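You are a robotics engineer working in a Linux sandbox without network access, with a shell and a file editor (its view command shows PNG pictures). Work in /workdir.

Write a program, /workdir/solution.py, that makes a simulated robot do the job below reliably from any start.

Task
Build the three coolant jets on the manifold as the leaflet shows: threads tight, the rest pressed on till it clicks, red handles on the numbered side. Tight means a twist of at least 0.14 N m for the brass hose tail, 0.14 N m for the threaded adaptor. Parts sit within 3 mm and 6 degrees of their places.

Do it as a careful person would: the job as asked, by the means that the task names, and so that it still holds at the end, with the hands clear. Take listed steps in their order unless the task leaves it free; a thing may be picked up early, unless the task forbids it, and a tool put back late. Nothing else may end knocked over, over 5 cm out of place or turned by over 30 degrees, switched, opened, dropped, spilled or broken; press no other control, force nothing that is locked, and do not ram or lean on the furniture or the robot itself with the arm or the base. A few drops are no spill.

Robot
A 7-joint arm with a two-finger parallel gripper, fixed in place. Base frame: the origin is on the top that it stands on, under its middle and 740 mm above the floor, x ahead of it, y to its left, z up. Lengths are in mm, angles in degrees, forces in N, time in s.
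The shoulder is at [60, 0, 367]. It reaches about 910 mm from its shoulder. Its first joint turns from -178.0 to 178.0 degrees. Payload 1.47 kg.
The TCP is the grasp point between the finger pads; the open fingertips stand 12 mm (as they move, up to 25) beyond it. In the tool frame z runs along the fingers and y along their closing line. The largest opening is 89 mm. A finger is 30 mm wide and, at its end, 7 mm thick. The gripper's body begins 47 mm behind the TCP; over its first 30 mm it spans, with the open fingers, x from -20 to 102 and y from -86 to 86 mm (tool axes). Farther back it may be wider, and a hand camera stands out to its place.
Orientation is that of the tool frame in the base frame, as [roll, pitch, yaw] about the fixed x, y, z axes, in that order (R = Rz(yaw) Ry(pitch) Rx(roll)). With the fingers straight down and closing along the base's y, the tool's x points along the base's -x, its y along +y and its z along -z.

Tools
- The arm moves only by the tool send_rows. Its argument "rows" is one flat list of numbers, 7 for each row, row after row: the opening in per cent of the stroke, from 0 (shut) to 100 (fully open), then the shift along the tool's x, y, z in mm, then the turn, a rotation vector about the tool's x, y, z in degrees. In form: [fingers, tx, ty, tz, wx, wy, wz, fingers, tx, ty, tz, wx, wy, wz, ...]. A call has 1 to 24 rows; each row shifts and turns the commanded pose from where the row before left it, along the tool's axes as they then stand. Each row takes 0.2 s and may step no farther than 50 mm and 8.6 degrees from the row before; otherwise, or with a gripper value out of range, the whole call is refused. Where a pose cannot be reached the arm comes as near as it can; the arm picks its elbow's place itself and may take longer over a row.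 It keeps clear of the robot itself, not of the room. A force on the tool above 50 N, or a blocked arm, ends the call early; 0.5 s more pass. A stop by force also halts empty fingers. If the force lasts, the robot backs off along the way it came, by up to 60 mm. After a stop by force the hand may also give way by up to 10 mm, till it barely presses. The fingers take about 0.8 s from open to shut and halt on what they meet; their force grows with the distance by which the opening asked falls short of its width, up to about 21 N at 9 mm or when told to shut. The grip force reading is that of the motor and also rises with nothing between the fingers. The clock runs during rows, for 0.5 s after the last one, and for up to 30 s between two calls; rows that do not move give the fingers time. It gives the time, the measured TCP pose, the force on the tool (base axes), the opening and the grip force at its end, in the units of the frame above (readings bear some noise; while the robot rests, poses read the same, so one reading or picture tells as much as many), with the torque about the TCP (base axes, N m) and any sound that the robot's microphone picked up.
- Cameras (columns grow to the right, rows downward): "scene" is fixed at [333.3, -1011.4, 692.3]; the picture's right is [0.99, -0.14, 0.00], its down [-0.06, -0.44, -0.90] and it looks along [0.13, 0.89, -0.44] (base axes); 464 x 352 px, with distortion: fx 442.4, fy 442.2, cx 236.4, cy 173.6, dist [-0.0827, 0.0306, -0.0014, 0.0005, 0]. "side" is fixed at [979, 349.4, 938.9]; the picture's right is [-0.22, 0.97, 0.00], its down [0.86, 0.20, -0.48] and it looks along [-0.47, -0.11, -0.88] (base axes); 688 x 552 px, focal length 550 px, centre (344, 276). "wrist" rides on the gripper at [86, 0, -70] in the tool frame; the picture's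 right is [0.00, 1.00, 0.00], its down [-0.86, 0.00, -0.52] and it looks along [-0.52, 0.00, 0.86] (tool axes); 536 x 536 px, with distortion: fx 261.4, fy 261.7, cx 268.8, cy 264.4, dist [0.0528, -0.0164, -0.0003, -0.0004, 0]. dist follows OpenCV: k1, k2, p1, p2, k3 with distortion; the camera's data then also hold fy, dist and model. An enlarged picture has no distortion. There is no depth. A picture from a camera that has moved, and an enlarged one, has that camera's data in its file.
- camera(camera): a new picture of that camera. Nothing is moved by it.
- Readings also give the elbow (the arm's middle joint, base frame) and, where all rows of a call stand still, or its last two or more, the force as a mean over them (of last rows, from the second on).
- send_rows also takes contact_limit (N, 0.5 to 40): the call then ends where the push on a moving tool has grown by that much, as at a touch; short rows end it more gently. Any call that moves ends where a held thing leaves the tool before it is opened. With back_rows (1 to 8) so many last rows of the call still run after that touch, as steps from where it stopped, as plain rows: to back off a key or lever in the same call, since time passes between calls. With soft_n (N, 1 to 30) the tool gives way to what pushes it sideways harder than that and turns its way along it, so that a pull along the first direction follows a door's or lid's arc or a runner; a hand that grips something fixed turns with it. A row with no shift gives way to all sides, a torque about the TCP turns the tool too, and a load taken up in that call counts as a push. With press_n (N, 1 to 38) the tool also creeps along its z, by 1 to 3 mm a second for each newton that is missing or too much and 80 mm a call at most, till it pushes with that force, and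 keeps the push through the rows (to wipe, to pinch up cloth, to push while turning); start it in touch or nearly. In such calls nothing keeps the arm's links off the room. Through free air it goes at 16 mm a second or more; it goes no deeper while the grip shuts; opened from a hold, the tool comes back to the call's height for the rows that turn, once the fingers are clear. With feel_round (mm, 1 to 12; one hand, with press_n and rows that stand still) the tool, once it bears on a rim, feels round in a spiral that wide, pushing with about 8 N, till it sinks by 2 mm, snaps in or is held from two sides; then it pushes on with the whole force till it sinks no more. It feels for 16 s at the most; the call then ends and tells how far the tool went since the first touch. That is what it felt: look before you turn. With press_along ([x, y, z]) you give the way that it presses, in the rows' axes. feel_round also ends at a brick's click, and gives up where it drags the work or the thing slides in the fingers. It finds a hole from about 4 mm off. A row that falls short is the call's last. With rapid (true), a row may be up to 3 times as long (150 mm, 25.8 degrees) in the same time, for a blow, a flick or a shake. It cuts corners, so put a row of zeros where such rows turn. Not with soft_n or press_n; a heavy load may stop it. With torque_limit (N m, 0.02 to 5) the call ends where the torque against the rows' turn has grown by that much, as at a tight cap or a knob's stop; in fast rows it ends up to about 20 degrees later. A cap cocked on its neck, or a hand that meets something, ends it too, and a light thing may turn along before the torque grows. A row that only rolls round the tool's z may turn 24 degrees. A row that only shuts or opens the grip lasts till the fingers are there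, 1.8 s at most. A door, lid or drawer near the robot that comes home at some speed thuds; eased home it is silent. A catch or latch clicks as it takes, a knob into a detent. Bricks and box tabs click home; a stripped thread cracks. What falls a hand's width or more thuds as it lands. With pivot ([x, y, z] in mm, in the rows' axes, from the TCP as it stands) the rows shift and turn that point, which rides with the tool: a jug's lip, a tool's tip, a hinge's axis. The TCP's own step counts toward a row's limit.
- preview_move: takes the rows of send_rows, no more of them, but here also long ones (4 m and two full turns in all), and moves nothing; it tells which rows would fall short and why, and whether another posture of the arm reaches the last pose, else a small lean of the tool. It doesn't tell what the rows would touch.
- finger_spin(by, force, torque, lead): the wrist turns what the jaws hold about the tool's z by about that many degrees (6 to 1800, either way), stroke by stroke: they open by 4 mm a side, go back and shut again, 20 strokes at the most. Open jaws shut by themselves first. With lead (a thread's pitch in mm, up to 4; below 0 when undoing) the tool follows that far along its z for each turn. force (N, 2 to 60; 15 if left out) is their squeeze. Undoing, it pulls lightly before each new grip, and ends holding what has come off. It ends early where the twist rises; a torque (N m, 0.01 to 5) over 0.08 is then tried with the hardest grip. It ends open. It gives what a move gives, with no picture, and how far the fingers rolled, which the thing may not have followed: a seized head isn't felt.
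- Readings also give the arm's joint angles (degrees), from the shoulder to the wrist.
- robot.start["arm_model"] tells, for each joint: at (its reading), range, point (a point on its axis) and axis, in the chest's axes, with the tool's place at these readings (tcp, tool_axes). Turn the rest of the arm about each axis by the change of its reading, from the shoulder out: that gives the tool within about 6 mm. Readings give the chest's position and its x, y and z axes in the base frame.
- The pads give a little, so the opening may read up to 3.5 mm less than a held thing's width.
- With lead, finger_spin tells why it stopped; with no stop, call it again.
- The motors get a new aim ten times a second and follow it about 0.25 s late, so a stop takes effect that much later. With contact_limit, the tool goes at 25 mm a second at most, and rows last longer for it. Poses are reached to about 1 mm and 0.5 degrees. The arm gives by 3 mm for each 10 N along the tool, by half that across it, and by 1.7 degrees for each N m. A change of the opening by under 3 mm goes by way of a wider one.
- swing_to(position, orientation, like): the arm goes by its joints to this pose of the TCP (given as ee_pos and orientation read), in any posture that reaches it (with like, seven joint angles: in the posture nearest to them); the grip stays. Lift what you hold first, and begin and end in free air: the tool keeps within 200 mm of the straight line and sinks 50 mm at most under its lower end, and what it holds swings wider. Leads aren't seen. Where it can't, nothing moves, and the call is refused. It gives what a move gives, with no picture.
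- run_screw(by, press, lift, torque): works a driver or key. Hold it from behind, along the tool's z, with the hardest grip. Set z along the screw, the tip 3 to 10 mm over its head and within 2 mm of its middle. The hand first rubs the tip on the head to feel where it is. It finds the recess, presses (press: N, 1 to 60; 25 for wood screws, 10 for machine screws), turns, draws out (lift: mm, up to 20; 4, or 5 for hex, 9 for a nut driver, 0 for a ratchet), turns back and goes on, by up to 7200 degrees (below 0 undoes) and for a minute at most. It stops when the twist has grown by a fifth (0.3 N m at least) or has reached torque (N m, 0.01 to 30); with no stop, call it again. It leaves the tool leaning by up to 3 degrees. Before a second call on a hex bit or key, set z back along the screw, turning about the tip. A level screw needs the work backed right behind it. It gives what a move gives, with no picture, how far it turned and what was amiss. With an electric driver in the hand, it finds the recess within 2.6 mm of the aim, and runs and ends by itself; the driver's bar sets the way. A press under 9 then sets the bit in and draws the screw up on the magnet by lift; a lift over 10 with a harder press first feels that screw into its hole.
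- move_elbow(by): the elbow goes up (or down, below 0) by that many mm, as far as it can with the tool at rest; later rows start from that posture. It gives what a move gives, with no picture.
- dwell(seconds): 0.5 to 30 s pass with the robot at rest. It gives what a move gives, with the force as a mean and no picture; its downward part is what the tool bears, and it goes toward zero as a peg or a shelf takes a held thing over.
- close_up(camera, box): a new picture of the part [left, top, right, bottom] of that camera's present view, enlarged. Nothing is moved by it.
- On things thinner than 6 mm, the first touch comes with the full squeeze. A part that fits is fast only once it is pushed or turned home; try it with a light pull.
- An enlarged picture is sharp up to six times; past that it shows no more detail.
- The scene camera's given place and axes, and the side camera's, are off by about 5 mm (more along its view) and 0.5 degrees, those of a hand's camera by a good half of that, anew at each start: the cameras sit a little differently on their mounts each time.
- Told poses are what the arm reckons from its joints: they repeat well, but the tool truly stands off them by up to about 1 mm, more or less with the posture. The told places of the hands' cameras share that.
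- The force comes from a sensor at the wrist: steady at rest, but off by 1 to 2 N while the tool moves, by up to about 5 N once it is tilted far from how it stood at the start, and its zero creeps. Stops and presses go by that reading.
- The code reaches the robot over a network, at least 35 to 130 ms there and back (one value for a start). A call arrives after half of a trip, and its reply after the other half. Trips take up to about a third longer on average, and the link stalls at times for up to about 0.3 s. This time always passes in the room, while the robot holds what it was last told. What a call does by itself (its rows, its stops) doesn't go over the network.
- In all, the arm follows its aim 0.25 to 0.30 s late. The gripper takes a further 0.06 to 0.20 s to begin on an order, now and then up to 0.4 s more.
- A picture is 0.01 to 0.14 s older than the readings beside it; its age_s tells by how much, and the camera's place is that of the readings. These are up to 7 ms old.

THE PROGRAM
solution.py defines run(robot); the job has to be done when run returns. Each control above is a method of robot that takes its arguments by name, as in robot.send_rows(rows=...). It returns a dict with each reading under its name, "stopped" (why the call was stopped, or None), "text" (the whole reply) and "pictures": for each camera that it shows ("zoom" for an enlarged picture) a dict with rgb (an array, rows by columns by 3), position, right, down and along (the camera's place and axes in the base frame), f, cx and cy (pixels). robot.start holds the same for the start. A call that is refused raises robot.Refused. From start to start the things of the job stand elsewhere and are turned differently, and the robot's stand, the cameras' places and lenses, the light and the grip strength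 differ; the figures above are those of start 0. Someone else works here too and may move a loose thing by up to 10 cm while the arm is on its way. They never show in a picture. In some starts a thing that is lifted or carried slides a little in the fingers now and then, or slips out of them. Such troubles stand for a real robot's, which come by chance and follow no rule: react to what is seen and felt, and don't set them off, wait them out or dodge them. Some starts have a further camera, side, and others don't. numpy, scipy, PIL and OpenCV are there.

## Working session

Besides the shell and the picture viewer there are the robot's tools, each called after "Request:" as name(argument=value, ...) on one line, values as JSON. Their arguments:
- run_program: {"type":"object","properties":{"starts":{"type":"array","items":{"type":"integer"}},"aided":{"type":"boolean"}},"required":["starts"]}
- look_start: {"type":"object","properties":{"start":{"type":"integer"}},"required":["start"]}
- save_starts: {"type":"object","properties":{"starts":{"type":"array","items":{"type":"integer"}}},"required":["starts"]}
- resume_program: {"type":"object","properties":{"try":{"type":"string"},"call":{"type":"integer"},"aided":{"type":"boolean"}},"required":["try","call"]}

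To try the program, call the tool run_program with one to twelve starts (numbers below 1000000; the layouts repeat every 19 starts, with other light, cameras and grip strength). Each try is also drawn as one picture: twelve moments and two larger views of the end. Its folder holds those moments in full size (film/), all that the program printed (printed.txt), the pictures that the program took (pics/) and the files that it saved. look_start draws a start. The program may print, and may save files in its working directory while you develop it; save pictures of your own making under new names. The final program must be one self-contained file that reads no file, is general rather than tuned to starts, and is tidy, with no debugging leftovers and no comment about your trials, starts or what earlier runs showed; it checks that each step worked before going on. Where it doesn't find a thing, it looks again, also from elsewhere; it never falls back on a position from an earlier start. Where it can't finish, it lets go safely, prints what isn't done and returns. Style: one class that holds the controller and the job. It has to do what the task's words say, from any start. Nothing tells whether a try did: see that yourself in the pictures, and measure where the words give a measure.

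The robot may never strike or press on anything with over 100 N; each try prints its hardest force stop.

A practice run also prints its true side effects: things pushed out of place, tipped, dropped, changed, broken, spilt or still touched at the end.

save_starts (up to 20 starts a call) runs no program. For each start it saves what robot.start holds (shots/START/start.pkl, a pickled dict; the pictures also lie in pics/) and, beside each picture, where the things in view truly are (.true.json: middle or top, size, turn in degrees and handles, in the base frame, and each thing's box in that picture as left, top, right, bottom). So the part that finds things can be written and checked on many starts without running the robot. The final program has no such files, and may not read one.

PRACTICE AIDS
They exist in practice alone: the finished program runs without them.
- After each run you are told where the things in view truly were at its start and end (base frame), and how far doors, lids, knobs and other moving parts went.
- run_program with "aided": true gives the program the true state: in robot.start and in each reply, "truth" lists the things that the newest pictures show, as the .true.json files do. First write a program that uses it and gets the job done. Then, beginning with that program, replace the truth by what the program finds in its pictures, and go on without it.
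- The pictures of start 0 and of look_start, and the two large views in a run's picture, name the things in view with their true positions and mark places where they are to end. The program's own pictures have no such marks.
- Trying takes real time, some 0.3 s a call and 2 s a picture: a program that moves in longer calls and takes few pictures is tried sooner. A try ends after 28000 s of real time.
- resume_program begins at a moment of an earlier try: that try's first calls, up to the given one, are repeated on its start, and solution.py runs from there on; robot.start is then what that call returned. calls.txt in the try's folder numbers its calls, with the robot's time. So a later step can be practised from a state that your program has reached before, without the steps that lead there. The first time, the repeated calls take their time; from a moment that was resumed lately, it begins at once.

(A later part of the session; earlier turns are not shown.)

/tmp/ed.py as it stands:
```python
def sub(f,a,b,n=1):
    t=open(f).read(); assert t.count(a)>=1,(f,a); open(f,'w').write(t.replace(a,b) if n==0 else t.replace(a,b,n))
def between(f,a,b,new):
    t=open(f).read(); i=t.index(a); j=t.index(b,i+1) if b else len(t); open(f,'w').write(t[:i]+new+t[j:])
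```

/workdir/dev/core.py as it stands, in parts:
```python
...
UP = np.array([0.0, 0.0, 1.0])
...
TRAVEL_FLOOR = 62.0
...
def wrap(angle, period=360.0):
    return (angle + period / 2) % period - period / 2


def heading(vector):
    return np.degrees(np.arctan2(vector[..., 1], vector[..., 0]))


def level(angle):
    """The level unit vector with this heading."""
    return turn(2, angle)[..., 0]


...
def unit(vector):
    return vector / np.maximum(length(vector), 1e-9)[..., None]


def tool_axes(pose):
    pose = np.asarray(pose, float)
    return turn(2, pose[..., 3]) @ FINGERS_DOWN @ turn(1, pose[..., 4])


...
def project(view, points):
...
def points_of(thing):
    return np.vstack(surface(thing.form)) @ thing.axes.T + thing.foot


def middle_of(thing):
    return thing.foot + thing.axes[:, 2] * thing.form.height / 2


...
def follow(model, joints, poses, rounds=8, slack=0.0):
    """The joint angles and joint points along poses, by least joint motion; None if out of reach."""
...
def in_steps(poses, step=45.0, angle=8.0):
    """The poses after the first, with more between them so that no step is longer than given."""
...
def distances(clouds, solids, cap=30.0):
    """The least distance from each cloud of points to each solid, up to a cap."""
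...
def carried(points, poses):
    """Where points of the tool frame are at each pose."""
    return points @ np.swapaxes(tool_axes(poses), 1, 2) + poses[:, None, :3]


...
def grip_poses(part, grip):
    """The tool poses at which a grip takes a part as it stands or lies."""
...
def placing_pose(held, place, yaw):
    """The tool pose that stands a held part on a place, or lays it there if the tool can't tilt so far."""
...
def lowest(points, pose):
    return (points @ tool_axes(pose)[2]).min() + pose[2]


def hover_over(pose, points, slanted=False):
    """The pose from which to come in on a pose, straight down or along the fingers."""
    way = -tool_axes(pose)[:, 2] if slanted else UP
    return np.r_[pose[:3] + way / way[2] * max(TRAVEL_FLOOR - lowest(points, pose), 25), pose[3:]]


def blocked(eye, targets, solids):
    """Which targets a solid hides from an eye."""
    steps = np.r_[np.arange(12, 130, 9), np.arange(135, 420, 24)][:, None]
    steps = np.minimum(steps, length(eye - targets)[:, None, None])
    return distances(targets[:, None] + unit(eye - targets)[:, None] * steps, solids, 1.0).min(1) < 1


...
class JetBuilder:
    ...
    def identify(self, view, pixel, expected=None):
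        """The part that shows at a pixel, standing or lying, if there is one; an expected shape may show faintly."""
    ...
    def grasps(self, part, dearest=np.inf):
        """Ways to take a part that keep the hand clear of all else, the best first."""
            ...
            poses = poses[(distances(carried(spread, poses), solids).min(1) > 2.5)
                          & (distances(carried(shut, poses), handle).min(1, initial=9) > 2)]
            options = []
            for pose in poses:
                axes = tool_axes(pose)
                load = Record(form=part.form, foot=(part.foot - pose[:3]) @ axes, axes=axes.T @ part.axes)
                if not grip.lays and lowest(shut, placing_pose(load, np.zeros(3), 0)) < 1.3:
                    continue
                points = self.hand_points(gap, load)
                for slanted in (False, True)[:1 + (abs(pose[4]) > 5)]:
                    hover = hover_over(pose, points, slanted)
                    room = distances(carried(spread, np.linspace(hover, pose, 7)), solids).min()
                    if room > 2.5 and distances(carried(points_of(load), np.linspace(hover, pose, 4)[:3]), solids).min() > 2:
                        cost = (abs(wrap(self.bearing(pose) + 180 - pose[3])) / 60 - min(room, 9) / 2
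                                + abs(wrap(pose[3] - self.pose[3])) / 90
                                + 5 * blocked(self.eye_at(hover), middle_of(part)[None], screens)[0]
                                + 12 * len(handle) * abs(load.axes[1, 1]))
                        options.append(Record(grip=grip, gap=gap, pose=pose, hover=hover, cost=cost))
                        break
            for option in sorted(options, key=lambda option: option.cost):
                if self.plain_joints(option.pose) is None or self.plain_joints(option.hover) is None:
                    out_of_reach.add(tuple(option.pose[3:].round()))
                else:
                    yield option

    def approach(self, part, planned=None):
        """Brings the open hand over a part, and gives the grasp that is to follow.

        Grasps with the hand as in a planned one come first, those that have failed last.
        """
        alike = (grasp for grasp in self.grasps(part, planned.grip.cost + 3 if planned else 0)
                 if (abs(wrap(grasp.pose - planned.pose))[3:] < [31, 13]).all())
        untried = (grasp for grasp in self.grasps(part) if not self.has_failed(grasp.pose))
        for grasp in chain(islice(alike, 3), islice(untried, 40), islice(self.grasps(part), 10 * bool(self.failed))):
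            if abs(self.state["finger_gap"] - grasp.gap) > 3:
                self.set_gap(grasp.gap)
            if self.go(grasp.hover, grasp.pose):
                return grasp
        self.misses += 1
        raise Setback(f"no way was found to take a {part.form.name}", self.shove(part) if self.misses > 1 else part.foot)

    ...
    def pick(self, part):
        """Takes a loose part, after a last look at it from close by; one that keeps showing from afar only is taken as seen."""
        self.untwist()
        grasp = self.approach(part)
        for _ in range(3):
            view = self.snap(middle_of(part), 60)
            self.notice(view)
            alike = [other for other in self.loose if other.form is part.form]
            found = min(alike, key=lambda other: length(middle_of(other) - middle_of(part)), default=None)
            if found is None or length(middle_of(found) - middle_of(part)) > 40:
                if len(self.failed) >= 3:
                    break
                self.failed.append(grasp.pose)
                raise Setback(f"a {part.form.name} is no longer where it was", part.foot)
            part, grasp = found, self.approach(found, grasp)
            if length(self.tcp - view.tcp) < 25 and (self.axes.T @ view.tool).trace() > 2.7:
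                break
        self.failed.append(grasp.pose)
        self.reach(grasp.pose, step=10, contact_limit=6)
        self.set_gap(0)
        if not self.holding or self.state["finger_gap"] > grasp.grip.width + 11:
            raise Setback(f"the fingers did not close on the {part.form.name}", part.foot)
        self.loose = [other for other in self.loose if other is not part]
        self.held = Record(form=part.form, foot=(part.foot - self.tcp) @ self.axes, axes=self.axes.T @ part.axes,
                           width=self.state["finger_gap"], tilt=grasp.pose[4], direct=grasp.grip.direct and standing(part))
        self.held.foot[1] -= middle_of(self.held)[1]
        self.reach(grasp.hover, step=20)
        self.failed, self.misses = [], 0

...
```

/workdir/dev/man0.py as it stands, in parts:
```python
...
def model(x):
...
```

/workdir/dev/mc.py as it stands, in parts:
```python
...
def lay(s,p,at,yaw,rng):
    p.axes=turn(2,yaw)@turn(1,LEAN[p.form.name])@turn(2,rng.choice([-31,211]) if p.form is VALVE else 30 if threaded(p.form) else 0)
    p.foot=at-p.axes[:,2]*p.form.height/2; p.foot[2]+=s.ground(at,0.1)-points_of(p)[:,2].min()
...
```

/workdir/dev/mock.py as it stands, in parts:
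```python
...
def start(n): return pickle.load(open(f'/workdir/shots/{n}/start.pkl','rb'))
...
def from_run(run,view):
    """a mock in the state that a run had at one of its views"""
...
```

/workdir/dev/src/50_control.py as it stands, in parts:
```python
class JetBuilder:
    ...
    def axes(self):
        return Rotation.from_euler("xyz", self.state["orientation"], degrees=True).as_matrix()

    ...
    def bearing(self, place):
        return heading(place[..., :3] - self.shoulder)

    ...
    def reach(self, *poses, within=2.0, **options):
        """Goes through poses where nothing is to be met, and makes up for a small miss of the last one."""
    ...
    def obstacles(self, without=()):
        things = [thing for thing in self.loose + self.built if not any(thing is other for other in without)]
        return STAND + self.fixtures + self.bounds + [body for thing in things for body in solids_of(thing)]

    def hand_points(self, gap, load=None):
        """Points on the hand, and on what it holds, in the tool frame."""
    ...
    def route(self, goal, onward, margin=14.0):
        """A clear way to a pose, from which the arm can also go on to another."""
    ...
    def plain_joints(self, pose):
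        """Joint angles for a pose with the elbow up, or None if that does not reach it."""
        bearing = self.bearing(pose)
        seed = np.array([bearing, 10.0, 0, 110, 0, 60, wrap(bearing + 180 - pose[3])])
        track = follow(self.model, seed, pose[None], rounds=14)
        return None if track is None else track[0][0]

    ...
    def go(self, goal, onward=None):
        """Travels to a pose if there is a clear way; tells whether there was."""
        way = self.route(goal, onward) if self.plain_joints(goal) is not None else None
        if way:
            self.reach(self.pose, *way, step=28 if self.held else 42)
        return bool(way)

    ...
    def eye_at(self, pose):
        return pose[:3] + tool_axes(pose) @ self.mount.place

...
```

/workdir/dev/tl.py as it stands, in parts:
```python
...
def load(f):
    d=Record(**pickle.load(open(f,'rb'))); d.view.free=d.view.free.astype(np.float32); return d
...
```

View /workdir/m1.png

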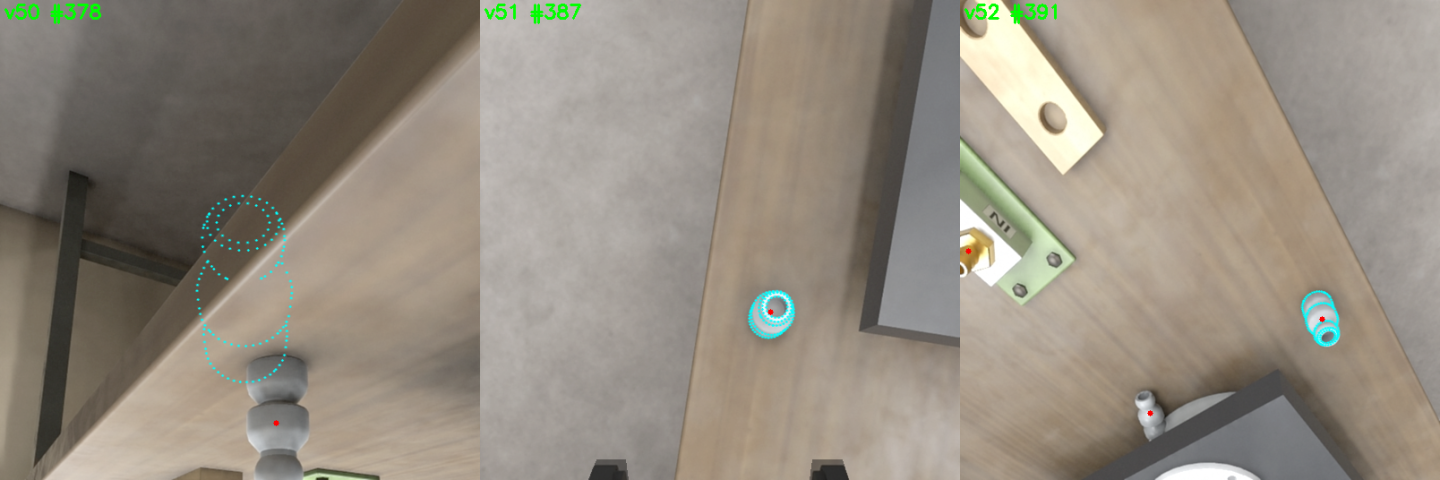

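View /workdir/m2.png

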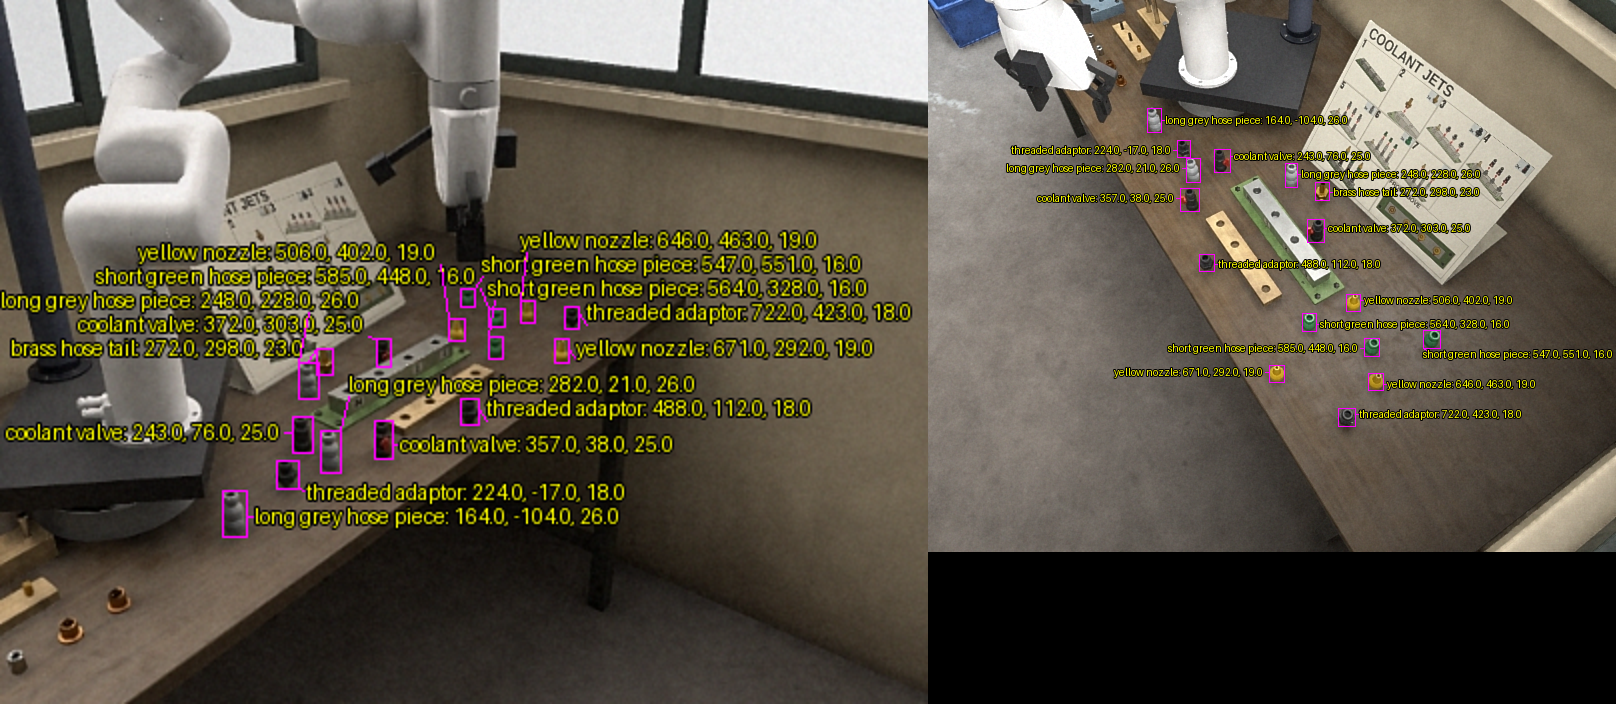

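```bash
cd /workdir/dev; cat src/65_map.py; cat src/10_head.py
```

```text
    # Keeping track of the loose parts

    def on_manifold(self, place):
        """A place in the manifold's own frame."""
        return (place - self.manifold.foot) @ self.manifold.axes

    def ground(self, places, margin=0.0):
        """The height of what lies under places, with the manifold and the strip taken wider by a margin."""
        heights = np.zeros(np.shape(places)[:-1])
        for thing in filter(None, (self.manifold, self.strip)):
            own = (places - thing.foot) @ thing.axes
            for corners, _, high in thing.form.prisms:
                heights = np.maximum(heights, high * (abs(own[..., :2]) < corners.max(0) + margin).all(-1))
        return heights

    def rests(self, part):
        """Whether a part neither floats over what lies under it nor sinks into it."""
        points = points_of(part)
        borne = part.foot[None] if standing(part) else points
        return (borne[:, 2] - self.ground(borne, 3)).min() < 3 and (points[:, 2] - self.ground(points, -3)).min() > -3

    def identify(self, view, pixel, expected=None):
        """The part that shows at a pixel, standing or lying, if there is one; an expected shape may show faintly."""
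        place = on_plane(view, pixel, 24.0)
        forms = likely_shapes(view, pixel, scale_at(view, place))
        heights = np.unique(self.ground(place + level(np.arange(0, 360, 30)) * np.array([0, 9, 18])[:, None, None]))
        best = Record(form=PORT, score=0.0)
        for fitter, rise, sure in ((fit_standing, 24.0, 0.7), (fit_lying, 12.0, 1.0)):
            for form in forms:
                for z in heights:
                    fit = fitter(view, form, on_plane(view, pixel, z + rise) - UP * rise, 15)
                    if fit.score > best.score:
                        fit.score = judge(view, fit) * (1.0 if self.rests(fit) else 0.75)
                        best = max(best, fit, key=lambda each: each.score)
            if best.score > sure:
                break
        return best if best.score > (0.38 if best.form is expected else 0.5) and wholly_shown(view, best) else None

    def parts_in(self, view, known=()):
        """The loose parts that a view shows, other than the known ones."""
        plate = self.fixtures[0]
        known = [*known, *self.built]
        hidden = covered(view, [corners_of(body) for body in STAND + self.fixtures if body is not plate])
        for part in known:
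            hidden |= silhouette(view, part)
        scale = scale_at(view, on_plane(view, np.array(hidden.shape[::-1]) / 2, 20.0))
        hidden = widened(hidden | (view.free < 1), 2 * scale)
        parts = []
        for pixel in busy_spots(view, scale, hidden):
            along, across, _ = self.on_manifold(on_plane(view, pixel, 24.0))
            if hidden[int(pixel[1]), int(pixel[0])] > 1 or abs(along) > 560 or not -240 < across < 400:
                continue
            part = self.identify(view, pixel)
            if part and apart(part, parts + known):
                parts.append(part)
                hidden[widened(silhouette(view, part), 3 * scale) > 0] = 2
        return parts

    def sees(self, view, places):
        """Which places on the bench a view shows so well that a part there would be found."""
        around = np.array([[18, 0, 0], [-18, 0, 0], [0, 18, 0], [0, -18, 0], [0, 0, 52]])
        shown = in_sight(view, project(view, places[:, None] + around)).all(1) & (places @ view.axes[:, 2] > view.eye @ view.axes[:, 2])
        return shown & ~blocked(view.eye, places + UP * 12, self.screens)

    def notice(self, view):
        """Brings what is known of the loose parts up to date with a view."""
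        held = [self.in_world(self.held, view)] if self.held else []
        kept, confirmed = [], []
        for part in self.loose:
            if wholly_shown(view, part):
                fit = fit_standing(view, part.form, part.foot, 6) if standing(part) else None
                if fit is None or judge(view, fit) < 0.68 or not self.rests(fit):
                    fit = self.identify(view, project(view, middle_of(part)), part.form)
                if fit and apart(fit, confirmed + held + self.built):
                    confirmed.append(fit)
                    continue
            kept.append(part)
        cut_off = [part for part in kept if not wholly_shown(view, part)]
        found = confirmed + self.parts_in(view, confirmed + held + cut_off)
        for part in kept:
            if apart(part, found) and not self.sees(view, (middle_of(part) * [1, 1, 0])[None])[0]:
                found.append(part)
        self.loose = found

    def lacking(self):
        """The shapes of which fewer parts are known than the job needs."""
        known = self.loose + self.built + [self.held] * bool(self.held)
        return [form for form, ports in STEPS if sum(part.form is form for part in known) < len(ports)]

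    def search(self, near):
        """Looks over the bench, from a place outward, till no part is lacking or all has been seen twice."""
        cells = np.stack(np.meshgrid(np.arange(-500, 501, 25), np.arange(-200, 301, 25), 0), -1).reshape(-1, 3)
        cells = cells @ self.manifold.axes.T + self.manifold.foot
        column = cells[:, None] + UP * np.array([[20], [45], [70]])
        cells = cells[(distances(column, STAND + self.fixtures).min(1) > 10) & (self.radius(cells) < 900)]
        for half, distance, tilts in ((190, 400, (13, 0, 28, -15, -28, 45)), (130, 300, (-10, 30, 13, -28, 45))):
            unseen = cells
            while self.lacking() and len(unseen):
                crowd = (length(cells[:, None] - unseen) < half * 0.9).sum(1)
                target = cells[np.argmax(crowd * np.exp(-length(cells - near) / 500))]
                view = self.look(target + UP * 15, half, distance, tilts=tilts)
                left = unseen
                if view:
                    self.notice(view)
                    left = unseen[~self.sees(view, unseen)]
                if len(left) == len(unseen):
                    hard = unseen[length(unseen - target).argmin()]
                    view = self.look(hard + UP * 15, 100, 280, tilts=tilts)
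                    if view:
                        self.notice(view)
                    left = unseen[length(unseen - hard) > 70]
                unseen = left

    def footprint(self):
        """The edges of the area that what stands on the bench shows to be bench."""
        stood = [points_of(thing) for thing in (self.manifold, self.strip, self.leaflet, *self.loose) if thing]
        stood = np.vstack(stood + [corners_of(STAND[1])])
        return ConvexHull(stood[stood[:, 2] < 20, :2]).equations

    def survey(self):
        """Finds the fixed things and the parts; tells whether the manifold is among them."""
        for _ in range(3):
            try:
                if self.bounds or self.find_fixtures():
                    self.search(self.manifold.foot)
                    self.bench = self.footprint()
                    return True
            except Setback as setback:
                print(f"Looking again, as {setback.args[0]}.")
        return False
"""Builds three coolant jets on a manifold. Lengths are in mm, angles in degrees.

A tool pose is (x, y, z, yaw, tilt): the closing line stays level, the hand camera looks toward
yaw, and a positive tilt raises the camera's side of the hand. A thing's pose is the place of its
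foot and a rotation whose z runs from the foot to the top.
"""
from itertools import chain, islice, product
from types import SimpleNamespace as Record

import cv2
import numpy as np
from scipy.optimize import least_squares
from scipy.spatial import ConvexHull
from scipy.spatial.transform import Rotation

UP = np.array([0.0, 0.0, 1.0])
FINGERS_DOWN = np.diag([-1.0, 1.0, -1.0])
STROKE = 89.0
FINGERTIP = 24.8
PORT_PITCH = 70.0
BLOCK_TOP = 36.0
PLATE_TOP = 6.0
STRIP_TOP = 12.0
ELBOW_ROOM = 160.0
MOST_BEND = 174.0
LEAST_TILT, MOST_TILT = -42.0, 66.0
LYING_LEAN = 97.0
TRAVEL_FLOOR = 62.0
THREAD_FREE = 6.0
THREAD_DEPTH = 10.0
THREAD_LEAD = 1.33
THREAD_TURN = 1080.0
TIGHT = 0.21
SPIN_STROKE = 120.0
SNAP_DEPTH = 11.5
CLEARANCE = 22.0
JOINT = 6.2


class Setback(Exception):
    """A step did not go as planned and has to be taken again."""


# Geometry

def turn(axis, angle):
    """Rotation matrices about a coordinate axis (0, 1 or 2) for one angle or an array of them."""
    angle = np.radians(angle)
    i, j = (axis + 1) % 3, (axis + 2) % 3
    matrix = np.zeros(np.shape(angle) + (3, 3))
    matrix[..., axis, axis] = 1
    matrix[..., i, i] = matrix[..., j, j] = np.cos(angle)
    matrix[..., j, i] = np.sin(angle)
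    matrix[..., i, j] = -np.sin(angle)
    return matrix


def rotvec(vector):
    return Rotation.from_rotvec(vector, degrees=True).as_matrix()


def wrap(angle, period=360.0):
    return (angle + period / 2) % period - period / 2


def heading(vector):
    return np.degrees(np.arctan2(vector[..., 1], vector[..., 0]))


def level(angle):
    """The level unit vector with this heading."""
    return turn(2, angle)[..., 0]


def length(vector):
    return np.linalg.norm(vector, axis=-1)


def unit(vector):
    return vector / np.maximum(length(vector), 1e-9)[..., None]


def tool_axes(pose):
    pose = np.asarray(pose, float)
    return turn(2, pose[..., 3]) @ FINGERS_DOWN @ turn(1, pose[..., 4])


def raised(pose, by):
    return pose + np.array([0, 0, by, 0, 0])
```

```bash
cd /workdir/dev; cat mc.py; cat > t_ped.py <<'E'
from mock import *
from collections import Counter
s,d=from_run('037_start207',53)
v=load('/workdir/runs/039_start207/v052.pkl'); view=v.view; view.free=view.free.astype(np.float32); view.cache={}
s.loose=[p for p in s.loose if p.form is not GREY or middle_of(p)[1]>0]
for p in s.loose:
    if p.form is GREY: part=p; print(p.foot,middle_of(p),p.axes[:,2],heading(p.axes[:,2]),p.score)
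fit=s.identify(view,project(view,np.array([128,24,13.])),GREY)
print(fit and (fit.foot,middle_of(fit),heading(fit.axes[:,2]),fit.score))
print([t for t in v.truth if 'grey' in t['name']])
t=time.time(); G=list(s.grasps(part)); print(len(G),time.time()-t)
for g in G[:10]: print(g.pose,g.hover,g.grip.tilt,g.grip.lays,g.grip.ends,s.route(g.hover,g.pose) is not None)
solids=s.obstacles(without=[part]); C=Counter()
for grip in s.grips[GREY.name]:
    gap=grip.width+17; shut,spread=s.hand_points(grip.width),s.hand_points(gap)
    for pose in grip_poses(part,grip):
        if lowest(shut,pose)<=1.3: continue
        D=distances(carried(spread,pose[None]),solids)[0]
        C[(int(pose[3]),int(pose[4]),grip.ends,tuple(np.flatnonzero(D<=2.5).tolist()))]+=1
for k in sorted(C): print(k,C[k])
E
python t_ped.py
```

```text
# Monte-Carlo: a part lies somewhere; can fetch() end in a direct grip?
from mock import *
LEAN={TAIL.name:92,ADAPTOR.name:90,VALVE.name:93,GREY.name:90,GREEN.name:99.6,NOZZLE.name:106}
def lay(s,p,at,yaw,rng):
    p.axes=turn(2,yaw)@turn(1,LEAN[p.form.name])@turn(2,rng.choice([-31,211]) if p.form is VALVE else 30 if threaded(p.form) else 0)
    p.foot=at-p.axes[:,2]*p.form.height/2; p.foot[2]+=s.ground(at,0.1)-points_of(p)[:,2].min()
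class M(Mock):
    def left_at(s,pose):
        p=super().left_at(pose)
        return p
    def shove(s,p):
        a=middle_of(p).copy(); t=time.time(); super().shove(p); b=middle_of(p)*[1,1,0]; s.spots.append('shove%s t%d %.0fs'%((s.on_manifold(b)-s.on_manifold(a))[:2].round(),s.pose[4],time.time()-t))
        if length((b-a)[:2])<1: return p.foot
        y=heading(p.axes[:,2])
        for _ in range(200):
            lay(s,p,b+s.rng.normal(0,5,3)*[1,1,0],y+s.rng.normal(0,35),s.rng)
            if distances(points_of(p)[None]+UP*.2,s.obstacles(without=[p])).min()>0.1: break
        return p.foot
    def put_down(s,**k):
        super().put_down(**k); p=s.loose[-1]; s.spots.append(int(round(p.foot[2])) if standing(p) else 'lie')
        if not standing(p): lay(s,p,middle_of(p)*[1,1,0],heading(p.axes[:,2]),s.rng)
def trial(seed,show=False):
    rng=np.random.default_rng(seed); n=int(rng.integers(19)); s=M(n); s.rng=rng; s.notes=[]; s.spots=[]
    k=int(rng.integers(16)); k=0 if seed>=1000 else k; k=int(rng.integers(1,8)) if seed>=2000 else k; k=int(rng.integers(16)) if seed>=3000 else k; steps=[(f,i) for f,ks in STEPS for i in ks]
    for f,i in steps[:k]:
        port=s.ports[i]; p=min((q for q in s.loose if q.form is f),key=lambda q:length(q.foot-port.place)); s.loose=[q for q in s.loose if q is not p]
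        port.parts.append(Record(form=f,foot=s.seat(port,len(port.parts)),axes=s.manifold.axes))
    f,i=steps[k]; port=s.ports[i]; alike=sorted((q for q in s.loose if q.form is f),key=lambda q:length(q.foot-port.place)); p=alike[0]
    origin=p.foot.copy()
    for _ in range(200):
        at=(origin+(port.place-origin)*rng.choice([0,rng.random()])+rng.normal(0,25,3))*[1,1,0]; at=origin*[1,1,0]+level(rng.random()*360)*rng.uniform(40,110) if k==0 else at; at=(port.place+rng.normal(0,50,3))*[1,1,0] if seed>=3000 else at; lay(s,p,at,rng.random()*360,rng)
        if distances(points_of(p)[None]+UP*.2,[b for b in s.obstacles(without=[p])]).min()>0.1 and s.ground(at,12 if seed<3000 else 2)==s.ground(at,-12 if seed<3000 else -2): break
    for q in alike[1:]: q.form=Record(**vars(q.form))
    p.yaw=wrap(heading(p.axes[:,2])-s.bearing(at)); tag='%d L%d %s r%.0f rel%.0f man%s'%(seed,n,f.name[-10:],s.radius(at),p.yaw,s.on_manifold(middle_of(p)).round())
    if show: return s,port,f,p
    t=time.time()
    for k in range(7):
        try: s.fetch(port,f); r='OK%d'%k; break
        except Setback as e: r='FAIL '+e.args[0]; s.take_posture(s.bearing(s.manifold.foot)); s.set_gap(45)
    print(tag,r,'%.0fs'%(time.time()-t),[' '.join(x.split()[-4:-1]) for x in s.notes],s.spots,flush=True)
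if __name__=='__main__':
    for seed in (range(*map(int,sys.argv[1].split(':'))) if ':' in sys.argv[1] else map(int,sys.argv[1:])): trial(seed)
[102.   35.6  12.8] [125.7  24.3  12.7] [ 0.9 -0.4 -0. ] -25.531601209975438 0.7087691404364601
(array([102.4,  36.2,  14.1]), array([126.1,  25. ,  12.8]), np.float64(-25.28287603810084), 0.6193337131369914)
[{'name': 'long grey hose piece', 'centre': [410.0, 0.0, 116.0], 'size': [26.0, 26.0, 52.0], 'yaw': -143.0, 'tilt': 0, 'foot_top_z': [90.0, 143.0]}, {'name': 'long grey hose piece', 'centre': [128.0, 24.0, 13.0], 'size': [26.0, 26.0, 52.0], 'yaw': -115.0, 'tilt': 90, 'foot_top_z': [-5.0, 31.0]}, {'name': 'long grey hose piece', 'centre': [129.0, -174.0, 26.0], 'size': [26.0, 26.0, 52.0], 'yaw': -16.0, 'tilt': 0, 'foot_top_z': [0.0, 53.0]}]
0 0.8106331825256348
(-115, -42, True, (0, 1)) 4
(-115, -34, True, (0, 1)) 3
(-115, -34, True, (0, 1, 2, 3)) 1
(-115, -24, True, (0, 1, 2, 3)) 4
(-115, -12, True, (0, 1, 2, 3)) 4
(-115, 0, True, (0, 1, 2, 3)) 4
(-115, 12, True, (0, 1, 2, 3)) 4
(-115, 24, True, (0, 1, 2, 3)) 4
(-115, 34, True, (0, 1, 2, 3)) 4
(-115, 44, True, (0, 1, 2, 3)) 4
(-115, 54, True, (0, 1, 2, 3)) 4
(-25, -15, False, (0, 1, 2, 3)) 94
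(-25, 0, False, (0, 1, 2, 3)) 110
(-25, 48, False, ()) 2
(-25, 48, False, (0, 1, 3)) 3
(-25, 56, False, ()) 3
(-25, 56, False, (0, 1)) 4
(-25, 56, False, (0, 1, 3)) 1
(-25, 56, False, (1,)) 1
(64, -42, True, (0, 1, 2, 3)) 4
(64, -34, True, (0, 1, 2, 3)) 4
(64, -24, True, (0, 1, 2, 3)) 4
(64, -12, True, (0, 1, 2, 3)) 4
(64, 0, True, (0, 1, 2, 3)) 4
(64, 12, True, (0, 1, 2, 3)) 4
(64, 24, True, (0, 1, 2, 3)) 4
(64, 34, True, (0, 1, 2, 3)) 3
(64, 34, True, (0, 1, 3)) 1
(64, 44, True, (0, 1, 3)) 4
(64, 54, True, (0, 1)) 2
(64, 54, True, (0, 1, 3)) 2
(154, -36, False, ()) 1
(154, -36, False, (0, 1)) 5
(154, -30, False, ()) 1
(154, -30, False, (0,)) 1
(154, -30, False, (0, 1)) 16
(154, -30, False, (0, 1, 2, 3)) 6
(154, -30, False, (0, 1, 3)) 3
(154, -24, False, ()) 1
(154, -24, False, (0,)) 5
(154, -24, False, (0, 1)) 3
(154, -24, False, (0, 1, 2, 3)) 36
(154, -24, False, (0, 1, 3)) 15
(154, -20, False, (0,)) 9
(154, -20, False, (0, 1, 2, 3)) 60
(154, -20, False, (0, 1, 3)) 5
(154, -16, False, (0,)) 8
(154, -16, False, (0, 1, 2, 3)) 82
(154, -16, False, (0, 3)) 5
(154, -12, False, (0, 1, 2, 3)) 98
(154, -12, False, (0, 3)) 17
(154, 0, False, (0, 1, 2, 3)) 110
(154, 15, False, (0, 1, 2, 3)) 94
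(154, 34, False, (0, 1, 2, 3)) 29
(154, 34, False, (0, 1, 2, 3, 4)) 37
```

```bash
cd /workdir/dev; cat >> t_ped.py <<'E'
print('-----')
for grip in s.grips[GREY.name]:
    gap=grip.width+17; shut,spread=s.hand_points(grip.width),s.hand_points(gap)
    for pose in grip_poses(part,grip):
        if lowest(shut,pose)<=1.3: continue
        if distances(carried(spread,pose[None]),solids).min()<=2.5: continue
        axes=tool_axes(pose); load_=Record(form=part.form, foot=(part.foot - pose[:3]) @ axes, axes=axes.T @ part.axes)
        points=s.hand_points(gap,load_); out=[]
        for slanted in (False,True):
            hover=hover_over(pose,points,slanted)
            out+=[distances(carried(spread, np.linspace(hover, pose, 7)), solids).min().round(1),distances(carried(points_of(load_), np.linspace(hover, pose, 4)[:3]), solids).min().round(1),s.plain_joints(hover) is not None]
        print(pose,grip.tilt,grip.lays,round(grip.width),'place',lowest(shut, placing_pose(load_, np.zeros(3), 0)).round(1),out,s.plain_joints(pose))
E
python t_ped.py | sed -n '/-----/,$p'; python - <<'E'
import pickle
st=pickle.load(open('/workdir/shots/0/start.pkl','rb')); print(st['arm_model']['range'])
E
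```

```text
-----
[155.3  10.2  28.9 -25.5  56.4] -34 False 19 place 29.8 [np.float64(0.0), np.float64(0.0), False, np.float64(6.9), np.float64(12.9), False] None
[151.3  12.1  32.9 -25.5  48.4] -42 False 20 place 25.9 [np.float64(0.0), np.float64(0.0), False, np.float64(3.1), np.float64(6.7), False] None
[158.9   8.5  28.8 -25.5  56.4] -34 False 19 place 33.8 [np.float64(0.0), np.float64(0.0), False, np.float64(10.6), np.float64(12.9), False] None
[154.9  10.4  32.9 -25.5  48.4] -42 False 19 place 29.9 [np.float64(0.0), np.float64(0.0), False, np.float64(6.9), np.float64(6.7), False] None
[155.4  10.2  34.9 -25.5  56.4] -34 False 19 place 29.8 [np.float64(0.0), np.float64(0.0), False, np.float64(7.0), np.float64(12.9), False] None
[153.3  11.1  32.7 154.5 -36.4] 54 False 20 place 29.9 [np.float64(0.0), np.float64(0.0), True, np.float64(2.9), np.float64(0.0), True] [  2.5  19.5  -6.5 168.4  29.8  30.3  -9.7]
[157.5   9.1  31.4 154.5 -30.4] 60 False 19 place 35.9 [np.float64(0.0), np.float64(0.0), False, np.float64(4.3), np.float64(0.0), True] [  0.6  16.9  -1.9 172.1  34.   22.8 -10.8]
[159.7   8.1  31.  154.5 -24.4] 66.0 False 19 place 39.9 [np.float64(0.0), np.float64(0.0), False, np.float64(3.5), np.float64(0.0), False] None
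[[-175.0, 175.0], [-116.0, 118.0], [-175.0, 175.0], [-3.0, 181.0], [-175.0, 175.0], [-95.0, 178.0], [-175.0, 175.0]]
```

```bash
cd /workdir/dev; cat > t_ped2.py <<'E'
from mock import *
s,d=from_run('037_start207',53)
pose=np.array([155.3,10.2,28.9,-25.5,56.4])
b=s.bearing(pose); seed=np.array([b,10,0,110,0,60,wrap(b+180-pose[3])]); print(seed, follow(s.model,seed,pose[None],14,slack=100)[0])
w=pose[:3]-290*tool_axes(pose)[:,2]; b=s.bearing(w); seed=np.array([b,10,0,110,0,60,wrap(b+180-pose[3])]); print(w,seed, follow(s.model,seed,pose[None],14,slack=100))
print(s.model.points, s.model.tcp)
E
python t_ped2.py
```

```text
[   6.1   10.     0.   110.     0.    60.  -148.4] [[  -5.2   35.2   -6.1  151.    18.9   51.6 -186.3]]
[373.3 -93.8 189.4] [ -16.7   10.     0.   110.     0.    60.  -171.2] (array([[ -16.5,   34.9,    2.2,  151.4,   10.9,   50. , -179.9]]), array([[[ 60. ,   0. , 367.2],
        [ 60. ,   0. , 367.2],
        [220.7, -47.5, 607.6],
        [262.5, -57.8, 577.6],
        [302.8, -60.4, 228.8],
        [302.8, -60.4, 228.8],
        [267.9, -43.5, 111.8]]]))
[[  60.     0.     0. ]
 [  60.     0.     0. ]
 [  70.8  -17.6  292.3]
 [  97.3  -62.8  288.6]
 [ 263.9 -346.6  166.1]
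 [ 263.9 -346.6  166.1]
 [ 302.4 -412.1   69.1]] [ 302.4 -412.1  -80.7]
```

```bash
cd /workdir/dev; cat > /tmp/e3.py <<'E'
import sys; sys.path.insert(0,'/tmp')
from ed import *
J='/workdir/dev/src/70_job.py'; C='/workdir/dev/src/50_control.py'; A='/workdir/dev/src/40_arm.py'
between(A,'''def hover_over(pose, points, slanted=False):''','''def blocked(''','''def hover_over(pose, points, way=UP):
    """The pose at travelling height from which to come in on a pose."""
    return np.r_[pose[:3] + way / way[2] * max(TRAVEL_FLOOR - lowest(points, pose), 25), pose[3:]]


def ways_in(pose, points):
    """Ways to come in on a pose: straight down, along the fingers, or along the bench and under something."""
    yield [hover_over(pose, points), pose]
    if abs(pose[4]) > 5:
        back = -tool_axes(pose)[:, 2]
        yield [hover_over(pose, points, back), pose]
        aside = np.r_[pose[:3] + 60 * unit(back * [1, 1, 0]) + 4 * UP, pose[3:]]
        yield [hover_over(aside, points), aside, pose]


''')
between(J,'''                points = self.hand_points(gap, load)
''','''            for option in sorted(options''','''                for way in ways_in(pose, self.hand_points(gap, load)):
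                    track = in_steps(np.array(way[::-1]), 15)
                    room = distances(carried(spread, np.vstack([pose, track])), solids).min()
                    if room > 2.5 and distances(carried(points_of(load), track[1:]), solids).min() > 2:
                        cost = (abs(wrap(self.bearing(pose) + 180 - pose[3])) / 60 - min(room, 9) / 2
                                + abs(wrap(pose[3] - self.pose[3])) / 90
                                + 5 * blocked(self.eye_at(way[0]), middle_of(part)[None], screens)[0]
                                + 12 * len(handle) * abs(load.axes[1, 1]))
                        options.append(Record(grip=grip, gap=gap, pose=pose, way=way, cost=cost))
                        break
''')
sub(J,'''if self.plain_joints(option.pose) is None or self.plain_joints(option.hover) is None:''','''if any(self.plain_joints(pose) is None for pose in option.way):''')
sub(J,'''self.go(grasp.hover, grasp.pose)''','''self.go(grasp.way[0], grasp.pose)''')
sub(J,'''        self.reach(grasp.pose, step=10, contact_limit=6)''','''        self.reach(*grasp.way[1:], step=10, contact_limit=6)''')
sub(J,'''        self.reach(grasp.hover, step=20)''','''        self.reach(*grasp.way[-2::-1], step=20)''')
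E
python /tmp/e3.py; sh build.sh; grep -n "\.hover\b" core.py; grep -n "hover" *.py | grep -v "^core\|^pure" | cut -c1-100 | head; python - <<'E'
t=open('/workdir/dev/mc.py').read()
t=t.replace("lay(s,p,at,rng.random()*360,rng)\n","lay(s,p,at,rng.random()*360,rng)\n        if seed>=5000:\n            b=heading(origin)+rng.normal(0,12); at=level(b)*rng.uniform(124,150); lay(s,p,at,b+90+rng.normal(0,35)+180*rng.integers(2),rng)\n")
open('/workdir/dev/mc.py','w').write(t)
E
nproc; for a in 5000:5010 5010:5020 5020:5030 5030:5040; do python mc.py $a > /tmp/mc_$a.txt 2>&1 & done; wait; cat /tmp/mc_50*.txt | cut -c1-190
```

```text
mock.py:66:    def secure(s,port): port.parts[-1].foot=s.seat(port,len(port.parts)-1); s.hover_above
sol_inj2.py:17:                        hv=hover_over(pose,pts)
t_o.py:11:            pose,hover,room=s.landing(place,yaw)
t_o.py:12:            C['room' if room<8 else 'ik' if s.plain_joints(pose) is None else 'handy' if n
t_p.py:9:            pose,hover,room=s.landing(place,yaw)
t_p.py:15:            if n%2: print(s.on_manifold(place)[:2],'r%.0f'%s.radius(place),by,'room%.0f'%r
t_ped.py:12:for g in G[:10]: print(g.pose,g.hover,g.grip.tilt,g.grip.lays,g.grip.ends,s.route(g.hove
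t_ped.py:30:            hover=hover_over(pose,points,slanted)
t_ped.py:31:            out+=[distances(carried(spread, np.linspace(hover, pose, 7)), solids).min().
t_q.py:4:    pose,hover,room=s.landing(place,s.bearing(place)+180+by); print(seed,s.pose,hover,pose)
2
Still running in the background as job /tmp/bash_jobs.1000/4c6789e5f065 (pid 10002).
```

```bash
cat /tmp/mc_50*.txt | cut -c1-190
```

```text
5000 L8 lant valve r77 rel-109 man[-342.  110.   12.] OK0 8s ['r89 gt-42 t-42', 'r294 gt78 t-15'] ['lie', 0]
5001 L2 hose piece r82 rel-74 man[-317.  151.   12.] FAIL no way was found to take a short green hose piece 199s ['', '', '', '', '', '', ''] ['shove[0. 0.] t10 31s', 'shove[0. 0.] t10 32s',
5002 L13 hose piece r95 rel43 man[266. 106.  12.] FAIL no way was found to take a short green hose piece 213s ['', '', '', '', '', '', ''] ['shove[0. 0.] t9 34s', 'shove[0. 0.] t9 34s', 'sho
5003 L4 ed adaptor r67 rel114 man[-269.  145.   14.] FAIL no way was found to take a threaded adaptor 161s ['', '', '', '', '', '', ''] ['shove[0. 0.] t9 26s', 'shove[0. 0.] t9 26s', 'shove[
5004 L0 hose piece r91 rel-116 man[-315.   70.   13.] FAIL no way was found to take a long grey hose piece 285s ['', '', '', '', '', '', ''] ['shove[0. 0.] t10 45s', 'shove[0. 0.] t10 47s', 
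5005 L15 hose piece r86 rel-54 man[-339.   28.   13.] FAIL no way was found to take a long grey hose piece 179s ['', '', '', '', '', '', ''] ['shove[0. 0.] t9 29s', 'shove[0. 0.] t9 28s', 's
5010 L4  hose tail r111 rel133 man[-312.   40.   14.] FAIL no way was found to take a brass hose tail 247s ['', '', '', '', '', '', ''] ['shove[0. 0.] t9 39s', 'shove[0. 0.] t9 38s', 'shove[
5011 L1 lant valve r75 rel-101 man[-352.   96.   12.] OK0 4s ['r84 gt-42 t-42', 'r338 gt74 t-19'] ['lie', 0]
5012 L5 low nozzle r88 rel129 man[-291.  177.    9.] FAIL no way was found to take a yellow nozzle 221s ['', '', '', '', '', '', ''] ['shove[0. 0.] t10 37s', 'shove[0. 0.] t10 36s', 'shove[0
5013 L5 hose piece r81 rel122 man[-308.  161.   12.] FAIL no way was found to take a short green hose piece 196s ['', '', '', '', '', '', ''] ['shove[0. 0.] t10 31s', 'shove[0. 0.] t10 31s',
5014 L8 hose piece r114 rel-135 man[-301.  205.   12.] FAIL no way was found to take a short green hose piece 257s ['', '', '', '', '', '', ''] ['shove[0. 0.] t10 43s', 'shove[0. 0.] t10 43s
5015 L17  hose tail r77 rel87 man[-327.  -51.   14.] FAIL no way was found to take a brass hose tail 168s ['', '', '', '', '', '', ''] ['shove[0. 0.] t9 25s', 'shove[0. 0.] t9 25s', 'shove[0
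5020 L9  hose tail r96 rel132 man[-341.  125.   14.] FAIL no way was found to take a brass hose tail 251s ['', '', '', '', '', '', ''] ['shove[0. 0.] t9 40s', 'shove[0. 0.] t9 39s', 'shove[0
5021 L6 hose piece r105 rel-103 man[-338.   -7.   13.] FAIL no way was found to take a long grey hose piece 207s ['', '', '', '', '', '', ''] ['shove[0. 0.] t9 33s', 'shove[0. 0.] t9 32s', '
5022 L2 lant valve r94 rel88 man[-339.  114.   12.] FAIL no way was found to take a coolant valve 241s ['', '', '', '', '', '', ''] ['shove[0. 0.] t10 38s', 'shove[0. 0.] t10 38s', 'shove[0.
5023 L3 lant valve r97 rel100 man[-335.  125.   12.] FAIL no way was found to take a coolant valve 245s ['', '', '', '', '', '', ''] ['shove[0. 0.] t9 41s', 'shove[0. 0.] t9 41s', 'shove[0. 
5030 L13  hose tail r130 rel-89 man[223. 154.  14.] FAIL no way was found to take a brass hose tail 191s ['', '', '', '', '', '', ''] ['shove[0. 0.] t9 30s', 'shove[0. 0.] t9 29s', 'shove[0.
5031 L16 low nozzle r96 rel91 man[-314.  151.    9.] FAIL no way was found to take a yellow nozzle 224s ['', '', '', '', '', '', ''] ['shove[0. 0.] t9 37s', 'shove[0. 0.] t9 36s', 'shove[0. 
5032 L17 hose piece r85 rel-125 man[-300.    2.   13.] FAIL no way was found to take a long grey hose piece 148s ['', '', '', '', '', '', ''] ['shove[  0. 185.] t-42 16s', 'shove[-29.   8.] 
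5033 L18 low nozzle r95 rel21 man[-299.  117.    9.] FAIL no way was found to take a yellow nozzle 284s ['', '', '', '', '', '', ''] ['shove[0. 0.] t9 46s', 'shove[0. 0.] t9 48s', 'shove[0. 
5034 L0 ed adaptor r68 rel63 man[-361.    1.   14.] FAIL no way was found to take a threaded adaptor 211s ['', '', '', '', '', '', '', ''] [0, 'shove[0. 0.] t10 34s', 'shove[0. 0.] t10 34s',
```

```bash
cd /workdir/dev; kill -- -$(cat /tmp/bash_jobs.1000/4c6789e5f065/pid); sed -i 's/g.hover/g.way[0]/g' t_ped.py; python t_ped.py 2>&1 | sed -n '4,7p' | cut -c1-200; (python mock.py 0 1 2 3 4 5 6 7 8 9 > /tmp/mockA.txt 2>&1 &  python mock.py 10 11 12 13 14 15 16 17 18 > /tmp/mockB.txt 2>&1; wait); cut -c1-230 /tmp/mockA.txt /tmp/mockB.txt
```

```text
2 0.7639298439025879
[153.3  11.1  32.7 154.5 -36.4] [207.5 -14.7  94.7 154.5 -36.4] 54 False False True
[157.5   9.1  31.4 154.5 -30.4] [211.7 -16.7  93.4 154.5 -30.4] 60 False False True
(-115, -42, True, (0, 1)) 4
0 OK 10s ['adaptor r165 gt-24 t-24 0s', 'adaptor r786 gt24 t24 0s', 't valve r196 gt-24 t-24 2s', 'POSTURE', 'e piece r223 gt-12 t-12 1s', 'e piece r147 gt-24 t-24 2s', 'e piece r735 gt12 t12 0s', ' nozzle r747 gt12 t12 0s']
1 OK 7s ['POSTURE', 'adaptor r724 gt12 t12 0s', 't valve r202 gt-24 t-24 1s', ' nozzle r731 gt12 t12 0s']
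2 OK 4s ['POSTURE', 't valve r192 gt-24 t-24 1s']
3 OK 4s ['t valve r243 gt12 t12 0s', 'POSTURE', ' nozzle r730 gt12 t12 0s', ' nozzle r758 gt12 t12 0s']
4 OK 9s ['se tail r217 gt-12 t-12 0s', 'adaptor r189 gt-12 t-12 0s', 'POSTURE', 'adaptor r175 gt-24 t-24 0s', 't valve r195 gt-12 t-12 4s', 'e piece r205 gt-12 t-12 1s']
5 OK 6s ['se tail r233 gt-12 t-12 0s', 'POSTURE', 't valve r202 gt-12 t-12 0s', 'e piece r733 gt12 t12 0s', 'e piece r815 gt34 t34 1s', ' nozzle r723 gt12 t12 0s']
6 OK 9s ['POSTURE', 'adaptor r211 gt-12 t-12 0s', 't valve r165 gt-24 t-24 2s', 'e piece r213 gt-12 t-12 1s', 'e piece r221 gt-12 t-12 1s', 'e piece r814 gt34 t34 1s', ' nozzle r778 gt24 t24 1s']
7 OK 6s ['se tail r475 gt0 t0 0s', 'POSTURE', 'adaptor r760 gt12 t12 0s', 't valve r194 gt-12 t-12 1s', 'e piece r220 gt-12 t-12 1s', 'e piece r780 gt24 t24 1s', ' nozzle r748 gt12 t12 0s']
8 OK 10s ['se tail r603 gt90 t-7 0s', 'se tail r629 gt70 t-27 0s', 't valve r235 gt12 t12 0s', 'POSTURE', 'e piece r752 gt12 t12 1s', ' nozzle r747 gt12 t12 0s', ' nozzle r796 gt24 t24 1s']
9 OK 5s ['POSTURE', 'e piece r153 gt-24 t-24 2s']
10 OK 6s ['POSTURE', 'adaptor r728 gt12 t12 0s', 't valve r217 gt-12 t-12 0s', 'e piece r227 gt12 t12 0s', 'e piece r741 gt12 t12 0s', ' nozzle r787 gt24 t24 1s', ' nozzle r783 gt24 t24 1s']
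11 OK 10s ['se tail r244 gt12 t12 0s', 'POSTURE', 'adaptor r759 gt12 t12 0s', 't valve r142 gt-24 t-24 4s', 'e piece r186 gt-24 t-24 1s', ' nozzle r818 gt34 t34 1s']
12 OK 12s ['POSTURE', 'adaptor r189 gt-24 t-24 0s', 't valve r227 gt12 t12 1s', 't valve r149 gt-24 t-24 2s', 't valve r245 gt12 t12 0s', 'e piece r168 gt-24 t-24 1s', 'e piece r166 gt-24 t-24 2s', 'e piece r765 gt24 t24 1s']
13 OK 8s ['adaptor r226 gt-12 t-12 0s', 'POSTURE', 't valve r771 gt24 t24 1s', 'e piece r223 gt-12 t-12 1s', 'e piece r123 gt-34 t-34 1s', ' nozzle r177 gt-24 t-24 1s', ' nozzle r103 gt-34 t-34 1s']
14 OK 5s ['se tail r243 gt-12 t-12 0s', 't valve r230 gt-12 t-12 0s', 'POSTURE', 't valve r213 gt-12 t-12 0s', 'e piece r735 gt12 t12 0s', ' nozzle r722 gt12 t12 0s']
15 OK 7s ['POSTURE', 'adaptor r484 gt0 t0 0s', 't valve r239 gt12 t12 1s', 'e piece r167 gt-24 t-24 1s', ' nozzle r761 gt24 t24 1s', ' nozzle r813 gt34 t34 1s']
16 OK 6s ['POSTURE', 't valve r222 gt-12 t-12 0s', 'e piece r218 gt-12 t-12 1s', 'e piece r737 gt12 t12 0s', ' nozzle r779 gt24 t24 1s', ' nozzle r759 gt12 t12 1s']
17 OK 15s ['POSTURE', 't valve r174 gt-24 t-24 2s', 't valve r179 gt-24 t-24 4s', 'e piece r212 gt-12 t-12 1s', 'e piece r156 gt-24 t-24 1s', 'e piece r187 gt-24 t-24 1s', 'e piece r762 gt24 t24 1s', 'e piece r737 gt12 t12 0s']
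18 OK 11s ['adaptor r830 gt34 t34 0s', 't valve r182 gt-24 t-24 2s', 'POSTURE', 't valve r206 gt-12 t-12 1s', 'e piece r141 gt-24 t-24 2s', 'e piece r812 gt34 t34 2s']
```

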